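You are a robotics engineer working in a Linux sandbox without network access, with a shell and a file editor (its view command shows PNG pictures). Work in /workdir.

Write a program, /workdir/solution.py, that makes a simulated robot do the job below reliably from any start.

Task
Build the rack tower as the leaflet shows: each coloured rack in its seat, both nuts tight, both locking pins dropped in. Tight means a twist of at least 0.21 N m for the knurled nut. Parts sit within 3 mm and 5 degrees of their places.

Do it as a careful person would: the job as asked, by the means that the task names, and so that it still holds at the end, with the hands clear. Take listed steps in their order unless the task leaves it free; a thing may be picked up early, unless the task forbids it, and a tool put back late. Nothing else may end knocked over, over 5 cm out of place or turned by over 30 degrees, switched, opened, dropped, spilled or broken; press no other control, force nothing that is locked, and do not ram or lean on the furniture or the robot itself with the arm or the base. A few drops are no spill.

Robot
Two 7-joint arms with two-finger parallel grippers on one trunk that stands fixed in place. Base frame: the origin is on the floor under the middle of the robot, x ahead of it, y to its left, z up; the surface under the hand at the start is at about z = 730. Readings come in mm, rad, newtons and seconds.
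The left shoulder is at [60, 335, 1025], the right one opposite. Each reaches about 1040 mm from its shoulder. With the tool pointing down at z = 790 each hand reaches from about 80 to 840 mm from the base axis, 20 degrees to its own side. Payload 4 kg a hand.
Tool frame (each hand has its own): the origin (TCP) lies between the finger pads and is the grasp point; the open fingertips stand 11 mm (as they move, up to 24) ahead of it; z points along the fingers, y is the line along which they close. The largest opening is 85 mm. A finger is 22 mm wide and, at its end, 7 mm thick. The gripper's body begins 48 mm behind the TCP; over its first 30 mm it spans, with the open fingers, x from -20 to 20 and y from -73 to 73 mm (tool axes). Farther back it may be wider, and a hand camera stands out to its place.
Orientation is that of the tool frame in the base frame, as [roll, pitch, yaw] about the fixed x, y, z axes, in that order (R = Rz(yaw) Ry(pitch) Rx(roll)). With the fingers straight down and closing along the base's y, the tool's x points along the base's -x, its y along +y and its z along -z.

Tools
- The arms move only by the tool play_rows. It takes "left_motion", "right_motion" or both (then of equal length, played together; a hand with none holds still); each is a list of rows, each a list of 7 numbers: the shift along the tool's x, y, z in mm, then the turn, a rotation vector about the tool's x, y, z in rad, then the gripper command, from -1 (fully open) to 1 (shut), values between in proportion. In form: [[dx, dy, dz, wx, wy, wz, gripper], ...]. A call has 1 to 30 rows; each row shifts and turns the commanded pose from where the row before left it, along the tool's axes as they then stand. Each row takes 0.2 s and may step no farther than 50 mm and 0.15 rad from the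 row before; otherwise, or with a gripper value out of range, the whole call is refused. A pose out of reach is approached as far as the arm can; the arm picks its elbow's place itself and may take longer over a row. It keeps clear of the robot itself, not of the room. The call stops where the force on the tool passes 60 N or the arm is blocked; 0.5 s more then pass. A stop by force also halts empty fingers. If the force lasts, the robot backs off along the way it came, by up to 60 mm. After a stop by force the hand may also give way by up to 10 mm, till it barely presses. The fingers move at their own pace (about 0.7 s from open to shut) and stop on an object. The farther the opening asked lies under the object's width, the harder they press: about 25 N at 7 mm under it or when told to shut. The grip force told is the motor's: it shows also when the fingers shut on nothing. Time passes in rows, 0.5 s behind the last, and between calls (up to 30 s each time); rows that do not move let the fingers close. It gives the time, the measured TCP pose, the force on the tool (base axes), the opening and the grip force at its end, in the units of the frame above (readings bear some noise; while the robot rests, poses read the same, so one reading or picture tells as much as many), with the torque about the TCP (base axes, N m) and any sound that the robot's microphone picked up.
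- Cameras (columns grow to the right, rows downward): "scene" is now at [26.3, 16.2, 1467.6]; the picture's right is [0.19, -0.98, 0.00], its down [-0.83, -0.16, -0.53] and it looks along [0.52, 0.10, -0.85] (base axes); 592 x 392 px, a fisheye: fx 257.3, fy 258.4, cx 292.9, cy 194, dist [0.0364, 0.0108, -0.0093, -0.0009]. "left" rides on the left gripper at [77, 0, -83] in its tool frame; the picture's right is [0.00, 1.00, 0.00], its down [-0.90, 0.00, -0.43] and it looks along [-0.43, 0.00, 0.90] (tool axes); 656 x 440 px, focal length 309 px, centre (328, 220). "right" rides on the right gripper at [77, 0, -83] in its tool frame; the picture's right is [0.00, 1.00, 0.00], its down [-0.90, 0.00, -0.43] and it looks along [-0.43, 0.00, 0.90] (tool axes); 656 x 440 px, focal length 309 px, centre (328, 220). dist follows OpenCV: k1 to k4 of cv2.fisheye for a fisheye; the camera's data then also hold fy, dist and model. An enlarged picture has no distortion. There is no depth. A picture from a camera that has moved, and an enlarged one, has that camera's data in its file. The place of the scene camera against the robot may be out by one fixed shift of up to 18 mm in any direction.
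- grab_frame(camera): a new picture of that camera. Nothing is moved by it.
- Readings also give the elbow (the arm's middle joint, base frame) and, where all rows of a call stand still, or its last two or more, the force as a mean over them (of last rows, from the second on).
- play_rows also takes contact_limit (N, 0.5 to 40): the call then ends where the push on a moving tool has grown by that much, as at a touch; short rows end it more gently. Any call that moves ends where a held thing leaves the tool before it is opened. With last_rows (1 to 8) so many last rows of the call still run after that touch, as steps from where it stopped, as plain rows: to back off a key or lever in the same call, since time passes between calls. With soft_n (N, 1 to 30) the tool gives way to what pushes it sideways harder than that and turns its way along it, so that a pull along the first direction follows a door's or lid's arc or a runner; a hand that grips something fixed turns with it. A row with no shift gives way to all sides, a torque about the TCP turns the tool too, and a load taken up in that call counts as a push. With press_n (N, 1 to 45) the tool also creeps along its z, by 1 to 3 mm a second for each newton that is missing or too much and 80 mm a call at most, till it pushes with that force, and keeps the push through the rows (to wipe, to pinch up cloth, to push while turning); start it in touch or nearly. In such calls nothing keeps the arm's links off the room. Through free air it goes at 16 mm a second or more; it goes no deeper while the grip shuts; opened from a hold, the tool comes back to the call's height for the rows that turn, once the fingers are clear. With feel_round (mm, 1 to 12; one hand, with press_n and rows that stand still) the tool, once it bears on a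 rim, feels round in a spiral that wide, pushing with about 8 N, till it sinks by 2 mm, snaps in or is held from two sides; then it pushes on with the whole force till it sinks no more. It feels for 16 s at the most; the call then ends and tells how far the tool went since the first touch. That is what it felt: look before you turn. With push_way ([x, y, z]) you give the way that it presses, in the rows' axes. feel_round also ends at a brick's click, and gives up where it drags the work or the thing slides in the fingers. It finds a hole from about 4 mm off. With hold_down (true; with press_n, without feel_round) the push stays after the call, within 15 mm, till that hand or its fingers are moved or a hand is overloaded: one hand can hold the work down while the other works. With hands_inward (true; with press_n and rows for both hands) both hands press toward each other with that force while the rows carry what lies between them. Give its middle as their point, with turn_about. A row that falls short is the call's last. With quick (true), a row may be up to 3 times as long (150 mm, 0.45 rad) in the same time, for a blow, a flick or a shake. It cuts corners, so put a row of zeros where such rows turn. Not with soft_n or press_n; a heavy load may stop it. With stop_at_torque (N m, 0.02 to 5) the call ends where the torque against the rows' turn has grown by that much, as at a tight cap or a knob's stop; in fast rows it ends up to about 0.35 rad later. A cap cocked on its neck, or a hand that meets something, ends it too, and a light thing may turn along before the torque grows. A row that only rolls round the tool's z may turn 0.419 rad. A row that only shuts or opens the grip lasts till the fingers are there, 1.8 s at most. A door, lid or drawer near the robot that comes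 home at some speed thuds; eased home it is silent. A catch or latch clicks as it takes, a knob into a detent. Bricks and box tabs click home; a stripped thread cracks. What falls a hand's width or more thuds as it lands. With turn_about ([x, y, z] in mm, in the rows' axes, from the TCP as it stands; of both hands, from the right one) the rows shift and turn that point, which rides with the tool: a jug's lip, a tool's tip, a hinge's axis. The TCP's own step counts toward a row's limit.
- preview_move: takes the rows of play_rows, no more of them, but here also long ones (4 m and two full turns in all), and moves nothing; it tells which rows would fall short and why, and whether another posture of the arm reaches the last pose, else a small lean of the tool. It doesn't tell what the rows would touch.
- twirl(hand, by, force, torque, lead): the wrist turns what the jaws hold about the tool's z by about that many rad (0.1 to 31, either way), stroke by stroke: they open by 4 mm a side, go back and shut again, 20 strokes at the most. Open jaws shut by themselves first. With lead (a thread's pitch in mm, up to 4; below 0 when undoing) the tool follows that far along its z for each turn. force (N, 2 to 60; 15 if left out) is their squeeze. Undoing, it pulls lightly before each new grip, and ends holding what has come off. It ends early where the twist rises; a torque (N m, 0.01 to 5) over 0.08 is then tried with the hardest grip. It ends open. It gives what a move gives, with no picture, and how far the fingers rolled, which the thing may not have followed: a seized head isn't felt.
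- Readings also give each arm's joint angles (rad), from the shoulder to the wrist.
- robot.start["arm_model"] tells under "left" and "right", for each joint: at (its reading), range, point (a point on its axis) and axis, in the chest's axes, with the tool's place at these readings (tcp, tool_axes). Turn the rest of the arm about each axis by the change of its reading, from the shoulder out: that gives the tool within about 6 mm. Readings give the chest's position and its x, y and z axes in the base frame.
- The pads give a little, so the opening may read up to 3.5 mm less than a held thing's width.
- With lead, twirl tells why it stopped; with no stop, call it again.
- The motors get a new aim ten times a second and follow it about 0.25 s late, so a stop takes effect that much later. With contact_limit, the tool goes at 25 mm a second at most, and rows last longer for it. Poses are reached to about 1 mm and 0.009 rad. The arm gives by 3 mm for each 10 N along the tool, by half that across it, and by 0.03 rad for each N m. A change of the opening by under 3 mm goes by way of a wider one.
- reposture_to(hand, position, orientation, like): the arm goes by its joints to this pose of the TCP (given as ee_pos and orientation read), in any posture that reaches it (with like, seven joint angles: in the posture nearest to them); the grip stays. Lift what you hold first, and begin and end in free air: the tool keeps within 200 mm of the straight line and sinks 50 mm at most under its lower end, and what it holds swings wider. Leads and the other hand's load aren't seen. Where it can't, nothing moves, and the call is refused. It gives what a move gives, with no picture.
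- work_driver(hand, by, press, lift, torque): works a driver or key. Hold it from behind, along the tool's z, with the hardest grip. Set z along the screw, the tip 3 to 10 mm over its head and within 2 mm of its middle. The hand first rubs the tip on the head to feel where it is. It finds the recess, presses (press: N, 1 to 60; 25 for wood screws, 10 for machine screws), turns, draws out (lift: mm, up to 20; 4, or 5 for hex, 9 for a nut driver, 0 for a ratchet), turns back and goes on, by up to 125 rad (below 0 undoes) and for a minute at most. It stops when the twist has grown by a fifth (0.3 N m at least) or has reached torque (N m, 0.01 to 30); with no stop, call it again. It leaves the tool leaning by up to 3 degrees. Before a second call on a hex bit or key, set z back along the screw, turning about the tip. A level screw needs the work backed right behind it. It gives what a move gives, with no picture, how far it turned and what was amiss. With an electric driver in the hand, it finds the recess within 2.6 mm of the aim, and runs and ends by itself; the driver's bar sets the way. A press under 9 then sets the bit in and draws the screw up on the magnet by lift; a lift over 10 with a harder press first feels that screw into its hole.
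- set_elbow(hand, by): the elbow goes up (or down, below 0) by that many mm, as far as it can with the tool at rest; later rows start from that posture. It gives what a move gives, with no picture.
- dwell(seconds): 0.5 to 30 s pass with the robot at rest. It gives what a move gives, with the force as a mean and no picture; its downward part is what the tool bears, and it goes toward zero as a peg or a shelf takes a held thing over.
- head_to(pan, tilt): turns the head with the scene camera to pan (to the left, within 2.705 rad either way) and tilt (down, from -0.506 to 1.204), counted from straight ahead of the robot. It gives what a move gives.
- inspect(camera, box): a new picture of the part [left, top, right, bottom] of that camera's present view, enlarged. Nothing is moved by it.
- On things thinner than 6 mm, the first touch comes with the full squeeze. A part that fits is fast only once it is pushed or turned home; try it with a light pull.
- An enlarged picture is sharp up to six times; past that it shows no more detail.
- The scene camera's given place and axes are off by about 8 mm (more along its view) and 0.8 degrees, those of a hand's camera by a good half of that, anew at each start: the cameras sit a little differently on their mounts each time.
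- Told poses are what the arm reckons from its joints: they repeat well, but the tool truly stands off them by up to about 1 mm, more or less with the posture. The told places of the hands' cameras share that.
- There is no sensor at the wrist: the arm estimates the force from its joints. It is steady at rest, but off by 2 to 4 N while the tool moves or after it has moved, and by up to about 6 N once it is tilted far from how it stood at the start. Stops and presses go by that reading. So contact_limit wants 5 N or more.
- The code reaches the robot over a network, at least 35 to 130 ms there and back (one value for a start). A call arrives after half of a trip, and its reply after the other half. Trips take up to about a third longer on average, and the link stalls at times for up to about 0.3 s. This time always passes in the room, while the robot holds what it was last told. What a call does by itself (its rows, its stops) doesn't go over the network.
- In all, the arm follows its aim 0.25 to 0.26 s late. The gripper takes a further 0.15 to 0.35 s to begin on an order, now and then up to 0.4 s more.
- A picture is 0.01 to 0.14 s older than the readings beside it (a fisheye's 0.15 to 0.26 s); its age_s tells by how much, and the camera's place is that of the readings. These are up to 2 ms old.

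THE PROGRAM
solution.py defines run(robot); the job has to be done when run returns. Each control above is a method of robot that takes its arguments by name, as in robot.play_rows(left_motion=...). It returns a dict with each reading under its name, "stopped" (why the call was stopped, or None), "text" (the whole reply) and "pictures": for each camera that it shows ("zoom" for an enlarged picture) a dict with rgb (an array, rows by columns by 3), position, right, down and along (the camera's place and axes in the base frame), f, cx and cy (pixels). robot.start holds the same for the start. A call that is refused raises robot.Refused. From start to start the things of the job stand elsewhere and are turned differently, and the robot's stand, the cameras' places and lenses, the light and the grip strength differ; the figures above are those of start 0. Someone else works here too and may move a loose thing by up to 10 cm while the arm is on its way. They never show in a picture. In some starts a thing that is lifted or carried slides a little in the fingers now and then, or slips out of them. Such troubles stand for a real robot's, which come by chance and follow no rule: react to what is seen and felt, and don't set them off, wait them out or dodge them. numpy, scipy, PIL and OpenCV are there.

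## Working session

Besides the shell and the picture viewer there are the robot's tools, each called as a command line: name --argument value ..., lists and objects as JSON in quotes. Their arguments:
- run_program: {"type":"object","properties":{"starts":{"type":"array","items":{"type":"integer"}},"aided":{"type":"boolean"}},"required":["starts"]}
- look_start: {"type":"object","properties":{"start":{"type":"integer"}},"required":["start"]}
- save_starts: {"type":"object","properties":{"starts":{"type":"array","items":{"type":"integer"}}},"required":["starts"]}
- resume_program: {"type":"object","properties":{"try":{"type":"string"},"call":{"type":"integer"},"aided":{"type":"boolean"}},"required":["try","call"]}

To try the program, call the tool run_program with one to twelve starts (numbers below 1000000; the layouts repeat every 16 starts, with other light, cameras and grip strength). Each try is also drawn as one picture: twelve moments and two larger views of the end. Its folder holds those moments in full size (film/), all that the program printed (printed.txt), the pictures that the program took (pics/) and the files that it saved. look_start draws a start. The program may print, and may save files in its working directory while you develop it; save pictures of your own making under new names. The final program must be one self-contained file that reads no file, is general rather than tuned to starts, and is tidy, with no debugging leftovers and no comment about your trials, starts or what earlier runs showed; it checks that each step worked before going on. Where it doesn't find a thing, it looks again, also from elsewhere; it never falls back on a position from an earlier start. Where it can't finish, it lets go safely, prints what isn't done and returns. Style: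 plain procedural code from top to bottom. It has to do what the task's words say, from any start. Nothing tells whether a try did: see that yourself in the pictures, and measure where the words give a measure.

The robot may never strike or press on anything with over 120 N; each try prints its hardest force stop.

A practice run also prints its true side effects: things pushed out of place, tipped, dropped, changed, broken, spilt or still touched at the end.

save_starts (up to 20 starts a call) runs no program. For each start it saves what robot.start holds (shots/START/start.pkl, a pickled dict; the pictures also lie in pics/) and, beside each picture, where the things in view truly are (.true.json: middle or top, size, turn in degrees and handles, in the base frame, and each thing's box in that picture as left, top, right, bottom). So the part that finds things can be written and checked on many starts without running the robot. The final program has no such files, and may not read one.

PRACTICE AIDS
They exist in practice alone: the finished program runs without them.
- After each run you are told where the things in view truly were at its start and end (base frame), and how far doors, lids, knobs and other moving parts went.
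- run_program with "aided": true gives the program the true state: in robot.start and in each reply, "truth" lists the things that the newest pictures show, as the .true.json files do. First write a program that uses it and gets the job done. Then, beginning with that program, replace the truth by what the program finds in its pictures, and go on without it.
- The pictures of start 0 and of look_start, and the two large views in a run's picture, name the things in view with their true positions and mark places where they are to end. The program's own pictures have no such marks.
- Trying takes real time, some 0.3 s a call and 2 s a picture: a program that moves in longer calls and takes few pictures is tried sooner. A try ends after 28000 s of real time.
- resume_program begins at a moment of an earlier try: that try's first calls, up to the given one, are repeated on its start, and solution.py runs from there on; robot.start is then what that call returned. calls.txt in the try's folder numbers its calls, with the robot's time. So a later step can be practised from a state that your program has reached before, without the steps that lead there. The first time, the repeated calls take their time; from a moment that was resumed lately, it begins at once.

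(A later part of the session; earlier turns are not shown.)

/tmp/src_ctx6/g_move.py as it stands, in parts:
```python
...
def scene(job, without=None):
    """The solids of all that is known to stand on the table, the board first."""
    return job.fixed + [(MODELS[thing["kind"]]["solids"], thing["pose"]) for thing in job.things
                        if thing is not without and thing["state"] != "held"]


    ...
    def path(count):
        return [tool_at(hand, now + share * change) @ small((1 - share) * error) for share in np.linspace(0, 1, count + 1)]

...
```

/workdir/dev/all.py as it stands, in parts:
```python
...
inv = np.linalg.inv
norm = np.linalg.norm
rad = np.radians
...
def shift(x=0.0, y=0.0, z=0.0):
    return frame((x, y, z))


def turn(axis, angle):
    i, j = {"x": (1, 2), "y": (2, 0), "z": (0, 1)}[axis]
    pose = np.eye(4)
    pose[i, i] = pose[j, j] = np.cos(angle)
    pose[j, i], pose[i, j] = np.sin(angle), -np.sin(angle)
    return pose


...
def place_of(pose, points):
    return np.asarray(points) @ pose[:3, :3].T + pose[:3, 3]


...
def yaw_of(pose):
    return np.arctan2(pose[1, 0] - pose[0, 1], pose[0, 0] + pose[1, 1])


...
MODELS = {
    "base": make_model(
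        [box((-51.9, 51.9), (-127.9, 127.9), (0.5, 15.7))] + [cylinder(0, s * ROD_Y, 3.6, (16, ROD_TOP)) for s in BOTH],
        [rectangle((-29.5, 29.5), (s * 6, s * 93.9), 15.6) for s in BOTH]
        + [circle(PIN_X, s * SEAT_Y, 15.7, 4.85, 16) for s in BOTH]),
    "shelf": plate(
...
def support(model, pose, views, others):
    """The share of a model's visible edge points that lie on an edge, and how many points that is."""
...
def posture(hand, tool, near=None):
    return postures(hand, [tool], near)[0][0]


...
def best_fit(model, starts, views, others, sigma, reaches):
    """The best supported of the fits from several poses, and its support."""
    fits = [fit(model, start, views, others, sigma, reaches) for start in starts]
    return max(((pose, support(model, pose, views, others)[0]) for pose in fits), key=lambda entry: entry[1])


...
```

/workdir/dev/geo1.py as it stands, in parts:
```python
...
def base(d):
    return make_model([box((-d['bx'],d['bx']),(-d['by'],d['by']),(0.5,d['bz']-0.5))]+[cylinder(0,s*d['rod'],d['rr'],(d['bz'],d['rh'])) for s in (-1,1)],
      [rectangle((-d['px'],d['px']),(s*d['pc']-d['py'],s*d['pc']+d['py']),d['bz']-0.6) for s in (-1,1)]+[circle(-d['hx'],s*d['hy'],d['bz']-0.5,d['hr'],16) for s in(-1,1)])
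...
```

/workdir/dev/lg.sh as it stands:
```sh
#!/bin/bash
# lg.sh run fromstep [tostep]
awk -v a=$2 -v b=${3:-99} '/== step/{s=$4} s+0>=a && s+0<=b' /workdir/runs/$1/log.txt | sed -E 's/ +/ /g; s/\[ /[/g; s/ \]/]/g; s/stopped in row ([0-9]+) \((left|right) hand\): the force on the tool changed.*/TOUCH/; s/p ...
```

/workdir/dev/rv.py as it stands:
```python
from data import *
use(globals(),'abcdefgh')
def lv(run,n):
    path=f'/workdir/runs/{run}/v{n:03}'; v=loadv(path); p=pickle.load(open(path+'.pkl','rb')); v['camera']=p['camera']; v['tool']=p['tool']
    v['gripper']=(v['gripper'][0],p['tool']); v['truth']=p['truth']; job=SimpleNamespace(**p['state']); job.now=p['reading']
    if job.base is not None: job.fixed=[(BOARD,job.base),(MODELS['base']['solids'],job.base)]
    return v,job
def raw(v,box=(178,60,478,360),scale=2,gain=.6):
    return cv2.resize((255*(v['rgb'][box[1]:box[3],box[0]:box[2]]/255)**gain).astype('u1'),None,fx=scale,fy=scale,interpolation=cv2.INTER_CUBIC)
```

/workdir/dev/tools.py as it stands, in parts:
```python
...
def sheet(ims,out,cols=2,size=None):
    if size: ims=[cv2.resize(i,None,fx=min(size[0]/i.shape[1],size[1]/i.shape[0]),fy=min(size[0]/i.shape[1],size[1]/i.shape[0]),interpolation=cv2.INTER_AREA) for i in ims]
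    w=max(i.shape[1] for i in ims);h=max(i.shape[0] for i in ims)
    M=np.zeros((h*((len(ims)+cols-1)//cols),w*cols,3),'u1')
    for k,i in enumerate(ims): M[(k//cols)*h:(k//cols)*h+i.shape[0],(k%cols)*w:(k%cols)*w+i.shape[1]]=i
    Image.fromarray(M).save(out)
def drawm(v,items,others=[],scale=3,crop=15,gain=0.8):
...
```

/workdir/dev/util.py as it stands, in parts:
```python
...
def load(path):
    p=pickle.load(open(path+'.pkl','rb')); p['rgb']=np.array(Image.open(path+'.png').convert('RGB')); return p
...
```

View /workdir/runs/015_start30/film.png

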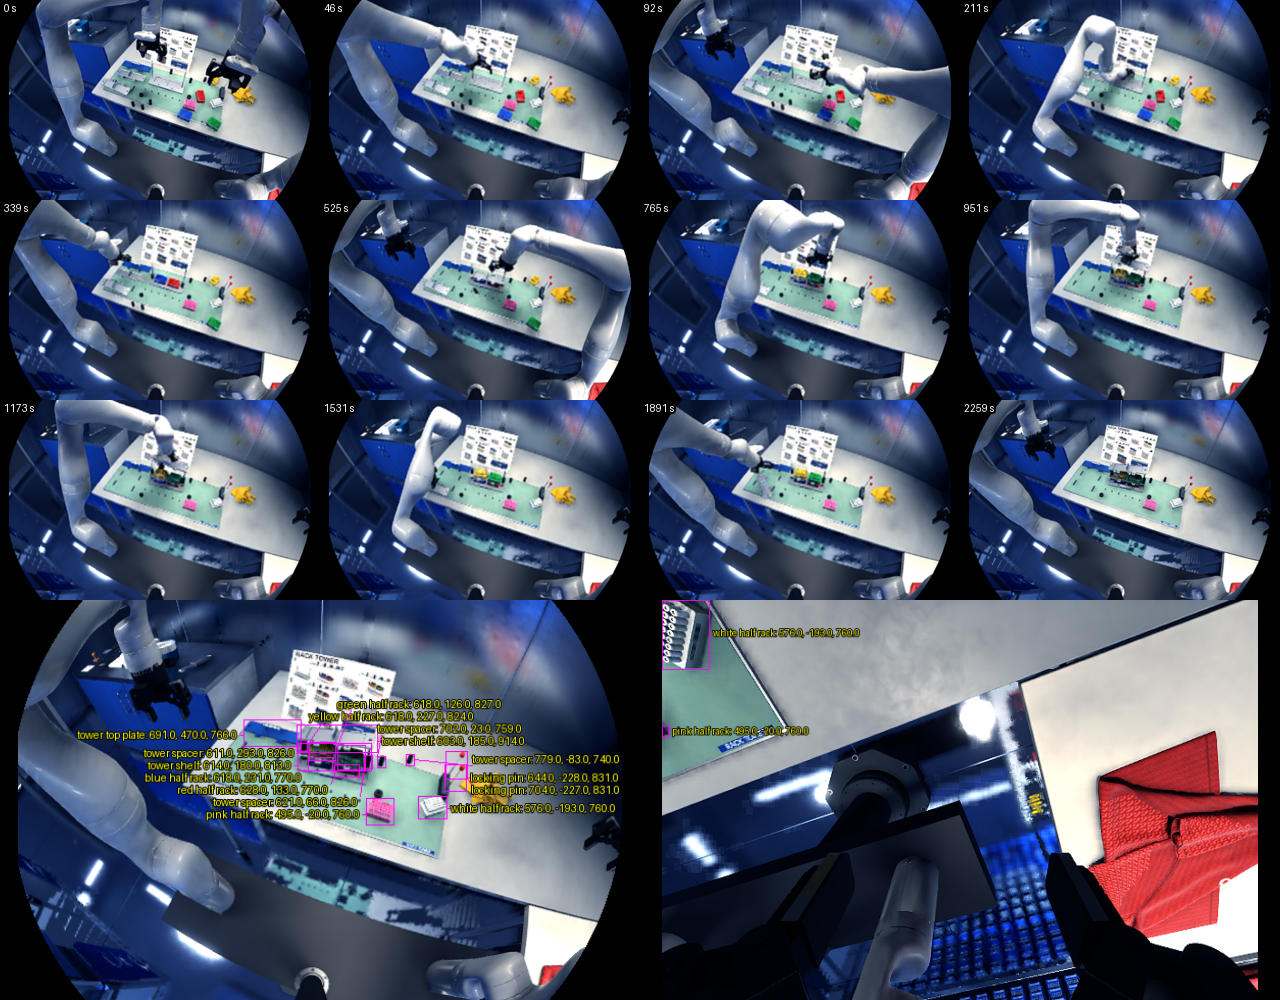

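```bash
cd /workdir && cat > dev/t_touch.py <<'E'
import re,glob,sys,os
import numpy as np
rows=[]
for f in sorted(glob.glob('/workdir/runs/01[3-9]_*/log.txt')+glob.glob('/workdir/runs/02*_*/log.txt')):
    run=f.split('/')[-2]; cur=None; step=0
    if run<(sys.argv[2] if len(sys.argv)>2 else ''): continue
    for l in open(f):
        l=re.sub(r' +',' ',l).replace('[ ','[')
        m=re.search(r'== step (\d+)',l)
        if m: step=int(m[1])
        m=re.match(r'\d+ take (.*?) \[.*\] (left|right) cost \S+ lean \[(.*?)\] (seat|relay)',l)
        if m: cur=dict(run=run,step=step,name=m[1],hand=m[2],lean=tuple(int(float(x)) for x in m[3].split()),seat=m[4]=='seat',ev=[]); rows.append(cur); continue
        if not cur: continue
        m=re.search(r'v(\d+) in_hand \[(.*?)\] sup (\S+)',l)
        if m and not cur['ev']: cur['v']=m[1]; cur['ih']=m[2]
        m=re.search(r' seat \[(.*?)\]',l)
        if m and not cur['ev']: cur['se']=m[1]
        if "'contact_limit': 10" in l: cur['ev'].append('c')
        m=re.search(r'first touch: \[(.*?)\]',l)
        if m: cur['ev'].append('F['+m[1]+']')
        elif 'feel_round' in l and 'TEXT' not in l: cur['ev'].append('f')
        m=re.search(r' left (\S+) off \[(.*?)\]',l)
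        if m: cur['ev'].append('L'+m[1]+'['+' '.join(m[2].split()[:2])+']')
kind=sys.argv[1]; R=[r for r in rows if kind in r['name'] and r['seat'] and r['ev']]
from collections import Counter
C=Counter((r['lean'],r['hand'],'f' in r['ev']) for r in R)
for k in sorted({k[:2] for k in C}): print(k,'touch',C[k+(True,)],'of',C[k+(True,)]+C[k+(False,)])
for r in R:
    if 'f' in r['ev']: print(r['run'],r['step'],r['hand'],r['lean'],'v'+r.get('v',''),'ih',r.get('ih'),'| se',r.get('se'),'|',' '.join(e for e in r['ev'][:8] if len(e)>1))
E
python3 dev/t_touch.py spacer | cut -c1-170; python3 dev/t_touch.py shelf | cut -c1-170;  python3 dev/t_touch.py top | cut -c1-170; python3 dev/t_touch.py nut | cut -c1-170
```

```text
((0, -68, 0), 'left') touch 1 of 2
((0, -68, 0), 'right') touch 1 of 2
((0, -55, 0), 'left') touch 12 of 35
((0, -55, 0), 'right') touch 15 of 45
((0, -25, 0), 'left') touch 0 of 2
((0, -25, 0), 'right') touch 3 of 11
((0, 0, 0), 'left') touch 2 of 5
((0, 0, 0), 'right') touch 1 of 2
013_start12 1 right (0, -55, 0) v23 ih -0.2 -0.2 -0.1 0. 0. 0.  | se 0.14 -0.31 0.  | F[-0.6, 1.2, -0.1] L1.1[0.4 2.1]
013_start12 7 left (0, -55, 0) v47 ih 0.1 -0.4 0.1 0. -0.2 -0.  | se 0.71 0.11 0.  | F[2.3, 3.4, -80.4] L1.0[2.1 3.4]
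013_start12 11 right (0, -25, 0) v61 ih 0.2 0.3 0.1 -0.1 -0. -0.  | se -0.19 0.1 0.  | F[-3.0, -2.9, -63.9] L0.6[-2.5 -2.3]
013_start12 12 left (0, -55, 0) v66 ih -0. -0. 0.1 0. -0.1 -0.  | se -1.29 -0.19 0.  | F[-0.1, -3.3, -64.2] L0.2[-0.3 -3.8]
013_start14 1 right (0, -55, 0) v23 ih -0.1 0.1 -0.2 0.1 -0.1 0.1 | se -0.45 0.34 0.  | F[6.5, 0.2, -79.0] L-0.0[8.3 0.8]
013_start14 1 right (0, -55, 0) v27 ih 0. 0.1 -0.1 0. -0. 0.  | se 0.37 -0.7 0.  | F[2.2, 0.6, -79.0] L-0.3[2.3 1.7]
013_start14 2 left (0, -55, 0) v31 ih -0.2 0. -0.1 -0. 0.1 -0.1 | se 0.09 1.71 0.  | F[0.3, -2.9, -80.4] L-1.0[2.1 -3.1]
013_start14 6 right (0, -55, 0) v64 ih 0.1 0.1 0. 0. -0. 0.1 | se 0.65 -0.58 0.  | F[6.4, 0.8, -80.7] L0.6[6.8 2.2]
013_start15 2 right (0, -55, 0) v26 ih 0.1 -0.1 -0. -0. -0.1 -0.  | se -0.09 -0.17 0.  | F[-0.5, -3.7, -80.5] L-0.2[0.8 -3.2]
013_start15 6 left (0, -55, 0) v39 ih -0.2 0.2 0.2 -0. 0. -0.  | se 0.42 -0.43 0.  | F[3.7, 0.3, -80.2] L-0.5[3.8 1.3]
013_start15 11 left (0, 0, 0) v59 ih -0.5 0.1 0. -0. -0.5 0.  | se 0.15 -0.04 0.  | F[-1.8, -0.9, -62.8] L-0.6[-1.8 -1.4]
013_start15 12 right (0, -55, 0) v63 ih -0.3 -0.1 -0.3 0.1 0.1 0.1 | se -0.85 0.29 0.  | F[-2.3, -4.0, -64.2] L-0.5[0.1 -2.9]
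013_start2 2 right (0, -55, 0) v28 ih -0.3 -0.1 0. -0. 0.1 -0.  | se 0.15 -0.21 0.  | F[-0.1, -4.2, -80.3] L-0.6[0.7 -3.8]
013_start2 7 right (0, -55, 0) v74 ih -0.2 -0.2 0. 0. 0. 0.  | se 0.05 -0.27 0.  | F[2.2, 2.9, -80.6] L-0.4[1.9 2.5]
013_start2 11 right (0, -25, 0) v91 ih -0. 0. -0.1 0. 0.1 0.  | se -0.25 -0.29 0.  | F[-1.7, -3.3, -64.0] L0.2[-1.9 -2.5]
013_start2 12 right (0, 0, 0) v94 ih -0.2 0.1 0.4 -0. -0.5 -0.  | se 1.02 -0.58 0.  | F[-0.1, -4.0, -64.1] L-0.3[0.1 -3.8]
013_start7 1 right (0, -55, 0) v22 ih -0. -0.1 -0.4 0. -0.3 0.  | se 0.27 -0.2 0.  | F[-0.8, -0.7, -80.2] L0.4[-0.4 -0.1]
013_start9 2 left (0, -55, 0) v27 ih 0.2 -0.1 0. -0. -0.1 -0.  | se -0.47 0.4 0.  | F[0.0, -4.0, -80.5] L-0.3[0.9 -3.8]
013_start9 6 left (0, -55, 0) v42 ih 0. -0. -0. -0. 0. -0. | se -0.54 0.19 0.  | F[3.4, 1.4, -80.4] L0.5[4.2 0.9]
013_start9 7 right (0, -55, 0) v48 ih 0.3 -0.1 0.4 -0. 0.1 -0.  | se -0.85 0.23 0.  | F[1.9, 2.5, -80.8] L-0.8[2.1 2.5]
013_start9 11 left (0, 0, 0) v62 ih -0. 0.1 0.1 0. 0. 0.  | se 0.06 -0.1 0.  | F[-3.6, -2.0, -63.9] L-0.2[-2.9 -2.1]
014_start3 2 right (0, -55, 0) v25 ih 0.1 -0.2 -0.1 0. -0.2 -0.  | se 0.52 -1.32 0.  | L0.1[-0.2 -0.5]
014_start3 12 right (0, -68, 0) v87 ih -0.3 -0.3 -0. 0. 0.4 0.  | se 0.01 0.05 0.  | F[-1.7, -2.7, -64.4] L-1.0[-0.8 -2.3]
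014_start5 1 right (0, -55, 0) v22 ih 1. 0. 0.3 -0.1 -0.4 -0.1 | se -0.4 -0.1 0.  | F[-0.2, -0.9, -64.5] L0.7[-0.7 0.5]
014_start5 6 right (0, -55, 0) v47 ih -0.3 -0.1 -0.4 -0.1 -0.2 -0.1 | se -0.67 0.34 0.  | F[-0.8, -0.8, -64.8] L1.0[-0.4 -0.3]
014_start5 7 right (0, -25, 0) v53 ih 0.4 0.2 0. 0.1 0.6 0.  | se -0.12 -0.01 0.  | F[-0.6, -0.2, -64.9] L0.3[0.1 0.5]
015_start22 12 left (0, -55, 0) v66 ih -0.8 0. -0.2 0. 0.3 0.  | se -0.22 0.15 0.  | F[-0.3, -0.3, -0.8] L0.5[0.4 -0.2]
015_start26 1 left (0, -55, 0) v22 ih 0.3 -0.3 0. 0. -0. 0.  | se 0.15 0.59 0.  | F[-1.0, -0.1, -80.3] L0.5[-0.9 0.2]
015_start26 2 left (0, -55, 0) v28 ih 0.4 -0.2 0.2 0. -0.2 0.1 | se 0.16 0.8 0.  | L0.6[-0.3 -0.1]
015_start26 6 left (0, -55, 0) v47 ih -0.1 0.1 -0.1 -0. -0. -0.  | se -0.31 0.19 0.  | F[-0.4, 0.6, -79.9] L0.5[-0.3 0.]
015_start26 11 left (0, -55, 0) v67 ih -0.2 0.3 -0.5 -0. -0.2 -0.  | se 0. -0. 0. | F[-1.5, -0.6, -62.6] L0.1[-0.8 -0.2]
015_start26 12 left (0, -68, 0) v77 ih -0.1 0. -0.4 -0. 0.1 -0.  | se -0.15 0.07 0.  | F[-0.5, 0.5, -47.2] L0.7[-0.1 0.2]
015_start30 6 right (0, -55, 0) v47 ih 0.5 0.1 -0.2 0. -0.5 0.  | se 0.37 -0.52 0.  | F[0.2, 0.6, -79.8] L0.9[0.2 4.1]
015_start30 6 left (0, -55, 0) v53 ih -1.2 -0.2 -0.2 0. 0.7 0.  | se -0.99 0.03 0.  | F[-0.1, 5.6, -80.2] L-0.5[-0. 5.5]
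015_start30 7 right (0, -55, 0) v66 ih 0.2 -0.1 -0.2 0. 0.4 0.  | se -0.21 0.26 0.  | L1.3[-0.4 0.2]
((-47, 0, 174), 'left') touch 3 of 3
((-23, 0, 178), 'left') touch 5 of 6
((0, -30, 0), 'left') touch 2 of 2
((0, -15, 0), 'left') touch 1 of 1
((0, 0, 0), 'left') touch 16 of 31
((0, 0, 180), 'left') touch 1 of 1
((0, 15, 0), 'left') touch 1 of 2
013_start12 5 left (0, 0, 0) v38 ih -0.1 0.1 0. -0.1 -0.2 0.  | se 0.14 -0.37 0.  | F[-0.2, 3.1, -16.0] L107.7[-0.5 3.2] L-0.5[0.8 0.1]
013_start12 10 left (0, 0, 0) v56 ih 0.4 0. -0.7 0. 0.2 0.1 | se 0.06 -0.13 0.  | F[-1.5, -0.2, -69.2] L-0.3[-2. 0.1]
013_start14 5 left (0, 0, 0) v49 ih 0.5 -0. -0.6 0. -0. 0.  | se 0.37 -0.04 0.  | F[1.1, 1.2, -7.9] L116.0[0.9 3.7] F[-0.1, -3.6, -11.3]
013_start14 5 left (0, 0, 0) v54 ih -0.5 0.1 -0.2 -0.1 -0.2 -0.  | se 0.65 -0.23 0.  | F[0.6, -4.0, -13.0] L104.2[2.1 -2.1] F[-0.4, -3.7, -12.4]
013_start14 5 left (-23, 0, 178) v59 ih 0.6 0. 0.6 -0.1 0.4 0.1 | se 0.64 0.35 0.  | L2.3[0.5 -0.4]
013_start15 5 left (0, 0, 0) v35 ih -0.4 0.1 -0.8 -0.1 0.1 -0.1 | se -0.18 -0.26 0.  | F[-2.3, 3.0, -80.5] L0.2[-1.1 2.]
013_start15 10 left (0, 0, 0) v55 ih 0.1 0. -0.1 0. 0.3 -0.1 | se 0.02 -0.01 0.  | F[-3.3, -0.8, -73.0] L-0.3[-3.1 -0.]
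013_start2 5 left (0, 0, 0) v66 ih 0.4 0. 0.3 0. 0.2 -0.1 | se 0.37 -0.07 0.  | F[-1.5, 2.1, -80.5] L-0.1[-0.8 3.1]
013_start2 10 left (0, 15, 0) v86 ih 0.1 0. 0.3 -0. -0. 0.  | se 0.37 -0.13 0.  | F[-1.9, 1.8, -16.1] L56.9[-2.6 1.8] L0.3[0.3 -0.3]
013_start7 10 left (0, 0, 0) v57 ih 0.2 0. -0.5 0. 0. -0.1 | se 0.38 0.11 0.  | F[0.2, 0.2, -0.1] L-0.1[0.3 0.2]
013_start9 5 left (0, 0, 0) v37 ih 0. 0.1 0.5 -0. 0.2 -0.  | se 0.23 0.16 0.  | F[0.0, 3.4, -16.1] L107.7[-0.2 3.] L0.5[0.5 -0.2]
013_start9 10 left (0, 0, 0) v58 ih 0.3 0. -0.9 0.1 0.2 -0.  | se 0.48 0.28 0.  | F[-2.4, -0.8, -73.0] L0.2[-2.3 -0.1]
014_start1 10 left (-47, 0, 174) v66 ih -0.3 0. 0.1 0.1 1.4 0.  | se -0.21 0.14 0.  | F[-2.5, 0.2, -72.9] L-0.0[-1.2 -0.7]
014_start4 5 left (0, 0, 0) v44 ih 0. -0. -0.4 0.1 -0.3 0.1 | se 0.31 -0.12 0.  | L0.0[0.4 0.3]
014_start5 10 left (0, 0, 0) v65 ih 0.1 0.1 -0.4 -0. 0.1 -0.1 | se 0.33 -0.01 0.  | F[-2.3, 0.4, 0.2] L-0.4[-0.2 0.6]
015_start24 5 left (-23, 0, 178) v34 ih -0.4 0. -0.4 -0. 0.1 -0.  | se -0. 0.34 0.  | L-0.1[0.1 -0.5]
015_start24 10 left (-23, 0, 178) v52 ih -0.6 -0. -0. -0. 1. -0.  | se -0.31 0.16 0.  | F[-1.1, -0.7, -56.8] L0.6[-0.1 -0.7]
015_start29 10 left (0, 0, 0) v55 ih -0.1 0. -0.5 -0.1 -0. -0.1 | se 0.13 0.26 0.  | F[-0.6, 0.8, -0.2] L-0.2[-0.1 -0.6]
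015_start30 10 left (0, 0, 0) v97 ih -0.2 -0. -0.4 0. 0.1 0.  | se -0.1 -0.02 0.  | F[-1.1, 7.7, -8.1] L64.3[-1.6 5.2] F[-2.0, 6.8, -8.2]
015_start30 10 left (-23, 0, 178) v108 ih 0. 0. 0.2 0. 0.3 -0.1 | se 0.06 0.04 0.  | F[-0.7, 8.1, -8.8] L60.2[1.4 5.7] F[0.2, 8.3, -8.5]
015_start30 10 left (0, -30, 0) v118 ih 0.4 0. -0.3 0. 0. -0.  | se 0.13 -0. 0.  | F[-2.8, 5.9, -8.5] L63.3[-1.9 3.6] F[-4.1, 6.5, -8.4]
015_start30 10 left (-47, 0, 174) v126 ih -0.3 -0. -0.2 0.1 -0.2 -0.1 | se -0.18 -0.24 0.  | F[-6.6, 6.7, -19.1] L48.3[-2.1 2.] F[-2.8, 6.5, -17.4]
015_start30 10 left (0, 0, 180) v138 ih 0.1 -0. -0. 0.1 0. 0.  | se 0.23 -0.05 0.  | F[-0.9, 6.5, -18.2] L51.0[0.7 2.2] F[0.1, 6.8, -17.5]
015_start30 10 left (0, 0, 0) v149 ih -0.3 0. -0.2 -0. -0.1 0.  | se 0.21 0.03 0.  | F[-0.5, 7.6, -18.6] L50.0[0.4 2.1] F[-0.3, 7.3, -18.2]
015_start30 10 left (0, -15, 0) v157 ih 0.4 -0. -0.3 0.1 -0.1 -0.1 | se -0.19 0.01 0.  | F[-1.8, 4.5, -12.9] L51.3[0.6 1.6] F[-2.5, 6.4, -17.3]
015_start30 10 left (-47, 0, 174) v166 ih 0.1 -0. 0. 0. -0. 0.  | se 0.04 -0.62 0.  | F[-2.5, 5.6, -15.4] L52.0[-2. 3.2] F[-4.0, 4.7, -13.7]
015_start30 10 left (0, -30, 0) v174 ih 0.2 0. -0.3 0.2 0. -0.1 | se -0.22 0.01 0.  | F[-1.4, 1.8, -7.7] L60.0[0.7 -0.2] F[-0.4, 2.1, -6.1]
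015_start30 10 left (0, 0, 0) v189 ih 0.8 -0.1 0. 0.2 0.5 0.1 | se 0.05 0.07 0.  | F[-3.7, 7.6, -19.7] L48.5[-2.1 1.7] F[-4.4, 6.6, -18.0]
015_start30 10 left (-23, 0, 178) v201 ih 0.4 -0. 0.1 0. 0.2 0.  | se 0.22 -0.21 0.  | F[-3.0, 3.4, -8.9] L55.9[-1.6 1.1] F[-0.7, 5.8, -15.7]
((-12, -12, -89), 'left') touch 0 of 1
((0, 0, -90), 'left') touch 1 of 3
((0, 0, 90), 'left') touch 0 of 7
((0, 0, 90), 'right') touch 0 of 1
((12, -12, 89), 'left') touch 1 of 3
013_start12 15 left (0, 0, -90) v76 ih 0.1 0. -0.1 0. 0.3 -0.  | se -0. 0. 0. | F[1.9, 4.2, -16.1] L5.9[1.5 3.7]
013_start2 15 left (12, -12, 89) v107 ih 0. -0.3 -0.2 -0.1 0.3 0.1 | se 0. 0. 0. | F[1.5, 3.2, -22.0] L-0.7[0.8 3.1]
((0, 0, 0), 'left') touch 3 of 16
((0, 0, 0), 'right') touch 4 of 12
013_start12 16 right (0, 0, 0) v84 ih -0.7 0.1 -0.3 -0. -0. -0.  | se -0.48 -0.02 0.  | F[1.0, 0.8, -5.4] L7.2[1.7 1.] L7.4[-0.2 0.6]
013_start12 17 right (0, 0, 0) v93 ih -0.3 0.2 -0. -0. -0. 0.  | se 1.22 -0.18 0.  | F[-1.3, 0.5, -5.1] L6.0[-1.7 1.9] L7.0[-0.4 -0.3] L7.3[-0.6 -0.1]
013_start15 17 right (0, 0, 0) v86 ih 0.1 -0.1 0.4 0. 0. 0.  | se 0.34 -0.21 0.  | F[-1.7, 0.5, -5.6] L6.8[-2.5 1.3]
013_start2 17 right (0, 0, 0) v118 ih 0.1 -0.1 0.1 0. -0. 0.  | se 0.16 0.37 0.  | F[-2.8, 2.4, -6.7] L6.9[-1.8 1.9]
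013_start9 17 left (0, 0, 0) v88 ih -0.2 0. -0.1 0. -0. 0.  | se -0.07 0.18 0.  | F[-0.7, 1.0, -5.9] L6.9[-1.2 1.5]
014_start3 16 left (0, 0, 0) v119 ih 0.3 -0.1 -0.4 0. -0. 0.  | se 0.52 -0.12 0.  | F[-0.4, 0.8, -5.2] L5.1[-0.4 0.7]
015_start24 16 left (0, 0, 0) v75 ih 0.1 0.1 -0.5 -0. -0. -0.  | se 0.05 -0.03 0.  | F[0.0, 0.1, -0.7] L6.6[-0.7 -0.2]
```

```bash
cd /workdir && cat > /tmp/q.py <<'E'
import sys; sys.path.insert(0,'/workdir/dev')
from rv import *
run='015_start30'; M=MODELS['base']
v,job=lv(run,47); B0=job.base.copy(); print('base',B0[:3,3],np.degrees(yaw_of(B0)))
T=v['tool']; print('tool',T[:3,3],'z',T[:3,2],'x',T[:3,0],'elbow',job.now['right_elbow'],job.now['right_joint angles'])
for dz in (0,-60,-95,-130):
    for s in (1,-1):
        p=place_of(inv(shift(z=dz)@T),place_of(B0,(0,s*112,181.7))); print(dz,s,'rod top in tool frame',p.round())
for ns in ((44,45),(48,49,50),(55,56,57),(67,68,69),(100,101,102,103)):
    V=[lv(run,n) for n in ns]; views=[v for v,_ in V]; job=V[-1][1]
    st=[B0@shift(x,y)@turn('z',rad(a)) for x in(-5,0,5) for y in(-5,0,5) for a in(-3,0,3,6)]
    P,s=best_fit(M,st,views,scene(job)[2:],(3,3,.05,1e-4,1e-4,.02),(4,3,2,1.5,1))
    print(ns,(P[:3,3]-B0[:3,3]).round(1),round(np.degrees(yaw_of(P)-yaw_of(B0)),2),round(s,2),'held belief sup',round(support(M,job.base,views,scene(job)[2:])[0],2))
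E
python3 /tmp/q.py; grep -m2 "feel_round" runs/013_start2/log.txt | cut -c1-120; cat runs/015_start30/calls.txt | sed -n 236,241p | cut -c1-200; ls runs/015_start30/film
```

```text
base [619.814 180.934 737.998] 0.09721426334812588
tool [611.851 282.764 970.407] z [ 0.411  0.712 -0.569] x [0.283 0.494 0.822] elbow [349.9, -182.1, 1291.1] [0.492, 0.894, -0.508, 1.274, 0.438, 0.119, 0.009]
0 1 rod top in tool frame [-34.   2.  39.]
0 -1 rod top in tool frame [-145.  114. -120.]
-60 1 rod top in tool frame [15.  2.  5.]
-60 -1 rod top in tool frame [ -96.  114. -154.]
-95 1 rod top in tool frame [ 44.   2. -15.]
-95 -1 rod top in tool frame [ -67.  114. -174.]
-130 1 rod top in tool frame [ 72.   2. -35.]
-130 -1 rod top in tool frame [ -38.  114. -194.]
(44, 45) [ 1.2 -0.6 -0. ] 0.01 0.59 held belief sup 0.33
(48, 49, 50) [ 7.4  4.4 -0. ] 3.2 0.79 held belief sup 0.14
(55, 56, 57) [7.8 4.9 0. ] 3.12 0.71 held belief sup 0.22
(67, 68, 69) [ 7.4  4.1 -0. ] 3.21 0.78 held belief sup 0.29
(100, 101, 102, 103) [ 7.4  4.5 -0. ] 3.11 0.59 held belief sup 0.15
311   #126 play_rows {'press_n': 12, 'feel_round': 4, 'push_way': [-0.8203369691258594, 0.0003389269859261912, 0.5718803
650   #317 play_rows {'press_n': 12, 'feel_round': 4, 'push_way': [0.008999878500492074, -0.0005926295527924885, 0.99995
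236 404.1 s play_rows
237 406.1 s play_rows
238 415.1 s play_rows
239 417.5 s play_rows
240 418.7 s play_rows
241 420.1 s play_rows
00_0s.png
01_46s.png
02_92s.png
03_211s.png
04_339s.png
05_525s.png
06_765s.png
07_951s.png
08_1173s.png
09_1531s.png
10_1891s.png
11_2259s.png
```

```bash
cd /workdir && cat > /tmp/q.py <<'E'
import sys; sys.path.insert(0,'/workdir/dev')
from rv import *
run='015_start30'; M=MODELS['base']
v,job=lv(run,47); B0=job.base.copy(); ims=[]
for ns in ((45,),(46,),(47,),(48,)):
    V=[lv(run,n) for n in ns]; views=[v for v,_ in V]; job=V[-1][1]
    st=[B0@shift(x,y)@turn('z',rad(a)) for x in(-5,0,5) for y in(-5,0,5) for a in(-3,0,3,6)]
    P,s=best_fit(M,st,views,scene(job)[2:],(3,3,.05,1e-4,1e-4,.02),(4,3,2,1.5,1))
    print(ns,(P[:3,3]-B0[:3,3]).round(1),round(np.degrees(yaw_of(P)-yaw_of(B0)),2),round(s,2),'held belief sup',support(M,job.base,views,scene(job)[2:]))
    ims.append(drawm(views[0],[(M,B0)],scene(job)[2:],scale=1,crop=None))
sheet(ims,'view/a.png',2)
E
python3 /tmp/q.py
```

```text
(45,) [ 1.  -0.6  0. ] 0.0 0.65 held belief sup (np.float64(0.3834707230590807), 315)
(46,) [ 2.4 -0.5 -0. ] -0.31 0.77 held belief sup (np.float64(0.6436460920533918), 133)
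(47,) [-0.5 -6.5 -0. ] -2.88 0.48 held belief sup (np.float64(0.3493434478012128), 73)
(48,) [ 7.5  4.5 -0. ] 3.15 0.75 held belief sup (np.float64(0.18989088810045096), 219)
```

View /workdir/view/a.png

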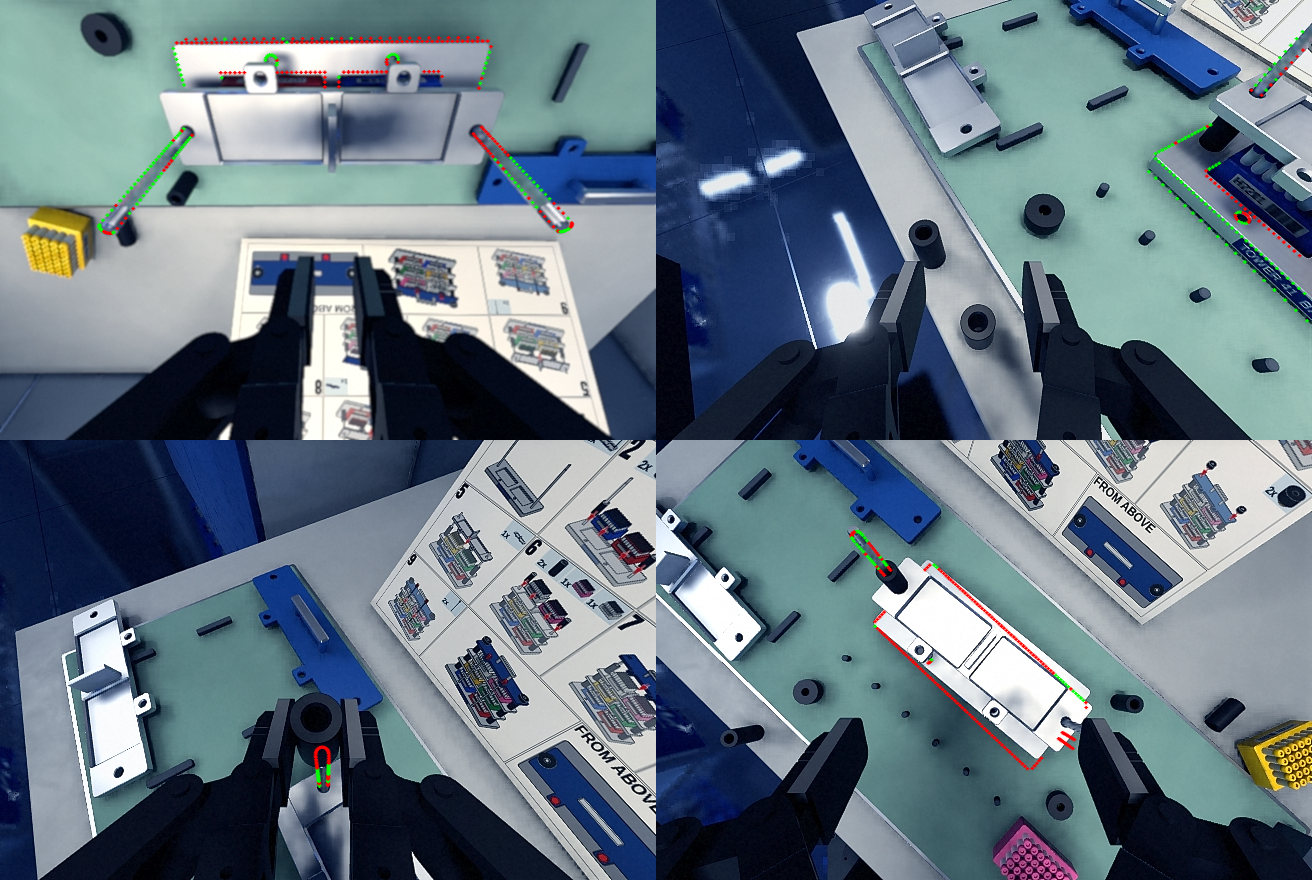

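```bash
cd /workdir && cat > /tmp/q.py <<'E'
import sys,re; sys.path.insert(0,'/workdir/dev')
from rv import *
R=[]
for f in sorted(glob.glob('runs/01[3-9]_*/log.txt')):
    run=f.split('/')[-2]; n=None; felt=''
    for l in open(f):
        l=re.sub(r' +',' ',l).replace('[ ','[')
        m=re.search(r'v(\d+) in_hand',l)
        if m: n=int(m[1]); felt=''
        if 'feel_round' in l: felt='F'
        m=re.search(r' left (\S+) off \[(.*?)\]',l)
        if m and n:
            p=pickle.load(open(f'runs/{run}/v{n:03}.pkl','rb')); H=p['state']['held']; h=H['hand']; j=np.array(p['reading'][h+'_joint angles']); n0=n; n=None
            if H['thing']['kind']!='spacer' or p['tool'][2,3]<930: continue
            off=np.array(m[2].split(),float); j2=posture(h,shift(z=-90)@p['tool'],j)
            R.append((round(min(abs(j[5]),abs(j2[5]))*np.sign(j[5]*j2[5]),2),round(j[5],2),round(j2[5],2),run,n0,felt,off[:2],round(norm(off[3:]),1)))
R.sort(key=lambda r:r[0])
for r in R[:22]: print(*r)
for lo,hi in ((-1,.2),(.2,.4),(.4,.7),(.7,3)):
    for F in ('','F'):
        S=[r for r in R if lo<=r[0]<hi and r[5]==F]
        if S: print(lo,hi,F,len(S),'xy',np.mean([norm(r[6]) for r in S]).round(1),'rot',np.mean([r[7] for r in S]).round(1),max(r[7] for r in S))
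E
python3 /tmp/q.py
```

```text
-0.7 -1.24 0.7 013_start0 43  [-0.2 -0.1] 0.4
-0.1 0.12 -0.1 015_start30 47 F [0.2 4.1] 4.2
-0.08 0.14 -0.08 015_start30 26  [-0. -0.] 0.4
-0.06 0.06 -0.16 013_start14 27 F [2.3 1.7] 0.9
-0.05 0.05 -0.14 013_start9 23  [2.9 0.4] 0.5
-0.04 0.04 -0.17 013_start14 23 F [8.3 0.8] 0.9
-0.04 0.04 -0.17 013_start14 64 F [6.8 2.2] 1.0
-0.03 0.03 -0.15 013_start7 22 F [-0.4 -0.1] 0.1
0.02 -0.02 -0.25 013_start15 22  [ 2.7 -0. ] 0.4
0.03 -0.03 -0.22 013_start2 24  [ 3. -0.] 0.3
0.08 -0.08 -0.37 015_start26 47 F [-0.3  0. ] 0.4
0.09 -0.09 -0.44 013_start15 46  [1.6 2.3] 0.4
0.09 -0.09 -0.32 013_start2 70  [2.5 0.5] 0.4
0.1 -0.1 -0.31 014_start5 22 F [-0.7  0.5] 1.5
0.13 -0.13 -0.5 013_start14 31 F [ 2.1 -3.1] 0.6
0.15 -0.15 -0.39 014_start5 47 F [-0.4 -0.3] 1.8
0.17 -0.17 -0.39 015_start24 40  [0.2 0.4] 0.2
0.18 -0.18 -0.43 014_start3 25 F [-0.2 -0.5] 0.1
0.22 -0.22 -0.49 015_start27 57  [-0.3  0.1] 0.5
0.23 -0.23 -0.47 014_start1 22  [ 0.4 -0. ] 0.3
0.23 -0.23 -0.53 015_start24 25  [-0.1 -0.4] 0.3
0.24 -0.24 -0.51 013_start6 43  [0.8 0.5] 0.4
-1 0.2  8 xy 1.8 rot 0.4 0.5
-1 0.2 F 10 xy 2.9 rot 1.2 4.2
0.2 0.4  17 xy 0.8 rot 0.3 0.5
0.2 0.4 F 3 xy 1.9 rot 1.5 3.0
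0.4 0.7  4 xy 0.6 rot 0.3 0.4
0.4 0.7 F 10 xy 1.8 rot 1.1 2.4
0.7 3  40 xy 0.6 rot 0.3 0.5
0.7 3 F 12 xy 3.5 rot 0.7 1.2
```

```bash
cd /workdir && W=150 dev/lg.sh 015_start30 8 9 | grep "seat check\|take \| left \|track"; grep -h "seat check" runs/015_start2[24679]/log.txt runs/014_*/log.txt| sed -E 's/ +/ /g; s/\[ /[/' | awk '{gsub(/[\[\]]/,""); z=$8; if ($5=="False") {n++; d=sqrt($6*$6+$7*$7); if (d>1.5|| z>1 || $13<0.5) print}} END{print n}' | head -30; grep -n "job.base" src/*.py | cut -c1-150
```

```text
597 take yellow rack [787 -159 735] right cost 0.6 lean [20 -20 88] seat
602 v71 track yellow rack [787 -159 735] [-0.1 -0.8 0 0 0 -0.3] sup 0.80 
618 left 5.6 off [-0.6 0.6 5.6 0.3 -0.2 -0.1]
624 left 5.1 off [0 0.7 5.1 0 -0.1 0]
637 v76 seat check False [1.6 1.9 0 0 0 2] sup 0.63 
637 take green rack [420 -199 738] left cost 0.1 lean [-9 9 90] seat
650 v77 track green rack [420 -199 738] [0.5 1.4 0 0 0 -0.6] sup 0.80 
671 left 3.3 off [1.3 -0.5 3.3 0.1 -0.4 -0.3]
678 left 3.7 off [0.4 -0.5 3.7 0.1 -0.4 0.3]
691 v82 seat check False [-0.8 1.6 4.8 0.2 0.4 0.1] sup 0.59 
691 take green rack [619 131 806] left cost 0.1 lean [-9 9 90] seat
696 v83 track green rack [619 131 806] [0.3 -0.3 0 -0.1 -0.1 0.1] sup 0.80 
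708 left 4.0 off [0.4 0 4 0.1 -0.1 -0.1]
714 left 4.2 off [0.5 -0.3 4.2 -0.1 -0.4 -0.1]
728 v88 seat check False [0.2 0.8 5 0.4 0 0] sup 0.53 
728 take green rack [620 130 806] left cost 0.1 lean [-9 9 90] seat
732 v89 track green rack [620 130 806] [0.5 -0.1 0 -0.1 0 0] sup 0.82 
744 left 4.4 off [1 -0.3 4.4 0 -0.4 -0.3]
751 left 4.4 off [0.4 -0.1 4.4 0.1 -0.1 0]
765 v94 seat check False [-0.2 0 4.6 0 -0.2 0.2] sup 0.59 
765 take green rack [619 130 806] left cost 0.1 lean [-9 9 90] seat
770 v95 track green rack [619 130 806] [0 -3.6 -5.2 0 0.2 0.9] sup 0.60 
395 v47 seat check False 0.2 -2.5 -0.1 -0. -0. -0.1 sup 0.68 
420 v50 seat check False -1. 2.8 -0.1 0. 0. 0.1 sup 0.73 
615 v73 seat check False -0.3 -3.1 -0.1 -0. 0. -0.4 sup 0.70 
638 v76 seat check False -0. 2.2 -0.1 0.1 -0. -0.2 sup 0.80 
447 v47 seat check False 0.3 -1.9 -0.1 -0.1 -0. 0.1 sup 0.82 
471 v50 seat check False 0.5 2.4 -0.1 0. 0. 0.1 sup 0.83 
645 v70 seat check False 0.6 -1.8 -0.1 -0. -0. -0.2 sup 0.91 
293 v37 seat check False 0.8 -0.9 -0. -0. -0. 0.1 sup 0.38 
495 v59 seat check False 1.3 -2. -0.1 -0.1 -0. -0.1 sup 0.56 
518 v62 seat check False 1.2 1.6 -0.1 0. 0. 0.1 sup 0.68 
731 v87 seat check False 0.3 -2.2 -0.1 -0. 0. -0.  sup 0.62 
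1202 v102 seat check False 0.6 -0.5 -0. 0. 0. -0.  sup 0.33 
442 v52 seat check False 0.5 2.2 -0.1 0. -0. 0.4 sup 0.82 
601 v69 seat check False -1. -1.5 -0.1 -0. -0. 0.2 sup 0.90 
632 v72 seat check False -0.2 2.1 -0.1 0.1 -0. 0.  sup 0.92 
380 v42 seat check False -1.3 0.8 -0. -0. 0. 0.  sup 0.86 
405 v45 seat check False 0.5 -1.5 -0.1 -0.1 0. -0.1 sup 0.68 
672 v76 seat check False -0.5 -2. -0.1 -0. -0. 0.3 sup 0.76 
517 v61 seat check False -0.5 -2.1 -0.1 -0.1 0. 0.2 sup 0.73 true-0. -0. -2. tilt 0
544 v64 seat check False -0.3 2.5 -0.1 0.1 0. 0.1 sup 0.72 true-0. 1. -2. tilt 0
742 v89 seat check False -1.1 -2.1 -0.1 -0.1 -0. -0.2 sup 0.78 true-0. -0. -2. tilt 0
391 v48 seat check False 1.3 0.8 0. 0. -0. 0.1 sup 0.76 true 0. -0. -1. tilt 0
572 v64 seat check False 0.9 -1.7 -0.1 -0. 0. -0.3 sup 0.88 true 0. 1. -2. tilt 0
656 v72 seat check False 0.8 2.7 -0. 0. -0. 0.3 sup 0.88 true 0. 1. -2. tilt 0
954 v101 seat check False 1.4 1.5 -0.1 0. -0. 0.1 sup 0.90 true 1. 1. -2. tilt 0
977 v104 seat check False 1.1 -1.2 -0. -0.1 0. -0.2 sup 0.88 true 1. -0. -2. tilt 0
550 v62 seat check False 0.7 -1.4 -0.1 -0.1 -0. 0.2 sup 0.81 true 1. -1. -2. tilt 0
518 v60 seat check False 0. -2.9 -0.1 -0. -0. -0.3 sup 0.86 true-0. -1. -2. tilt 0
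550 v63 seat check False -1. 2.1 -0.1 0.1 0. -0.3 sup 0.79 true-0. -1. -2. tilt 0
726 v83 seat check False -0.1 1.5 -0. 0. 0. -0.1 sup 0.85 true-0. 0. -2. tilt 0
src/h_job.py:60:    for slot in job.base @ np.array(HOLDER):
src/h_job.py:93:    for area in (around(job.base, 190), AREA):
src/h_job.py:113:                job.base, job.errors = measured
src/h_job.py:114:                job.fixed = [(BOARD, job.base), (MODELS["base"]["solids"], job.base)]
src/h_job.py:133:    views = look_at(job, hand, place_of(job.base, (0, 0, 50)), [(0, 30, 330), (70, 10, 330), (-70, 10, 330)])
src/h_job.py:134:    pose = fit(MODELS["base"], job.base, views, scene(job)[2:], (3, 3, 0.05, 1e-4, 1e-4, 0.02), (6, 4, 3, 2, 1.5, 1))
src/h_job.py:135:    if max(apart(pose @ shift(y=y), job.base @ shift(y=y))[0] for y in (-ROD_Y, ROD_Y)) > 1.3:
src/h_job.py:138:            each["pose"] = pose @ inv(job.base) @ each["pose"]
src/h_job.py:139:        job.base[:] = pose
src/h_job.py:261:                           (MODELS["base"], job.base, job.base))
src/h_job.py:440:    return plan_move(thing["kind"], thing["pose"], goal, job.base, relief(others), job.failed,
src/h_job.py:447:    tower = [(MODELS[kind]["solids"], job.base @ shift(*place)) for kind, _, place in steps]
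src/h_job.py:453:            plan = plan_for(job, thing, seat_goal(thing["kind"], steps[index][2], job.base), tower[:index])
src/h_job.py:468:            plan = plan_for(job, other, seat_goal(kind, place, job.base), [room])
src/h_job.py:477:    goal, searches = seat_goal(kind, place, job.base), job.searches
```

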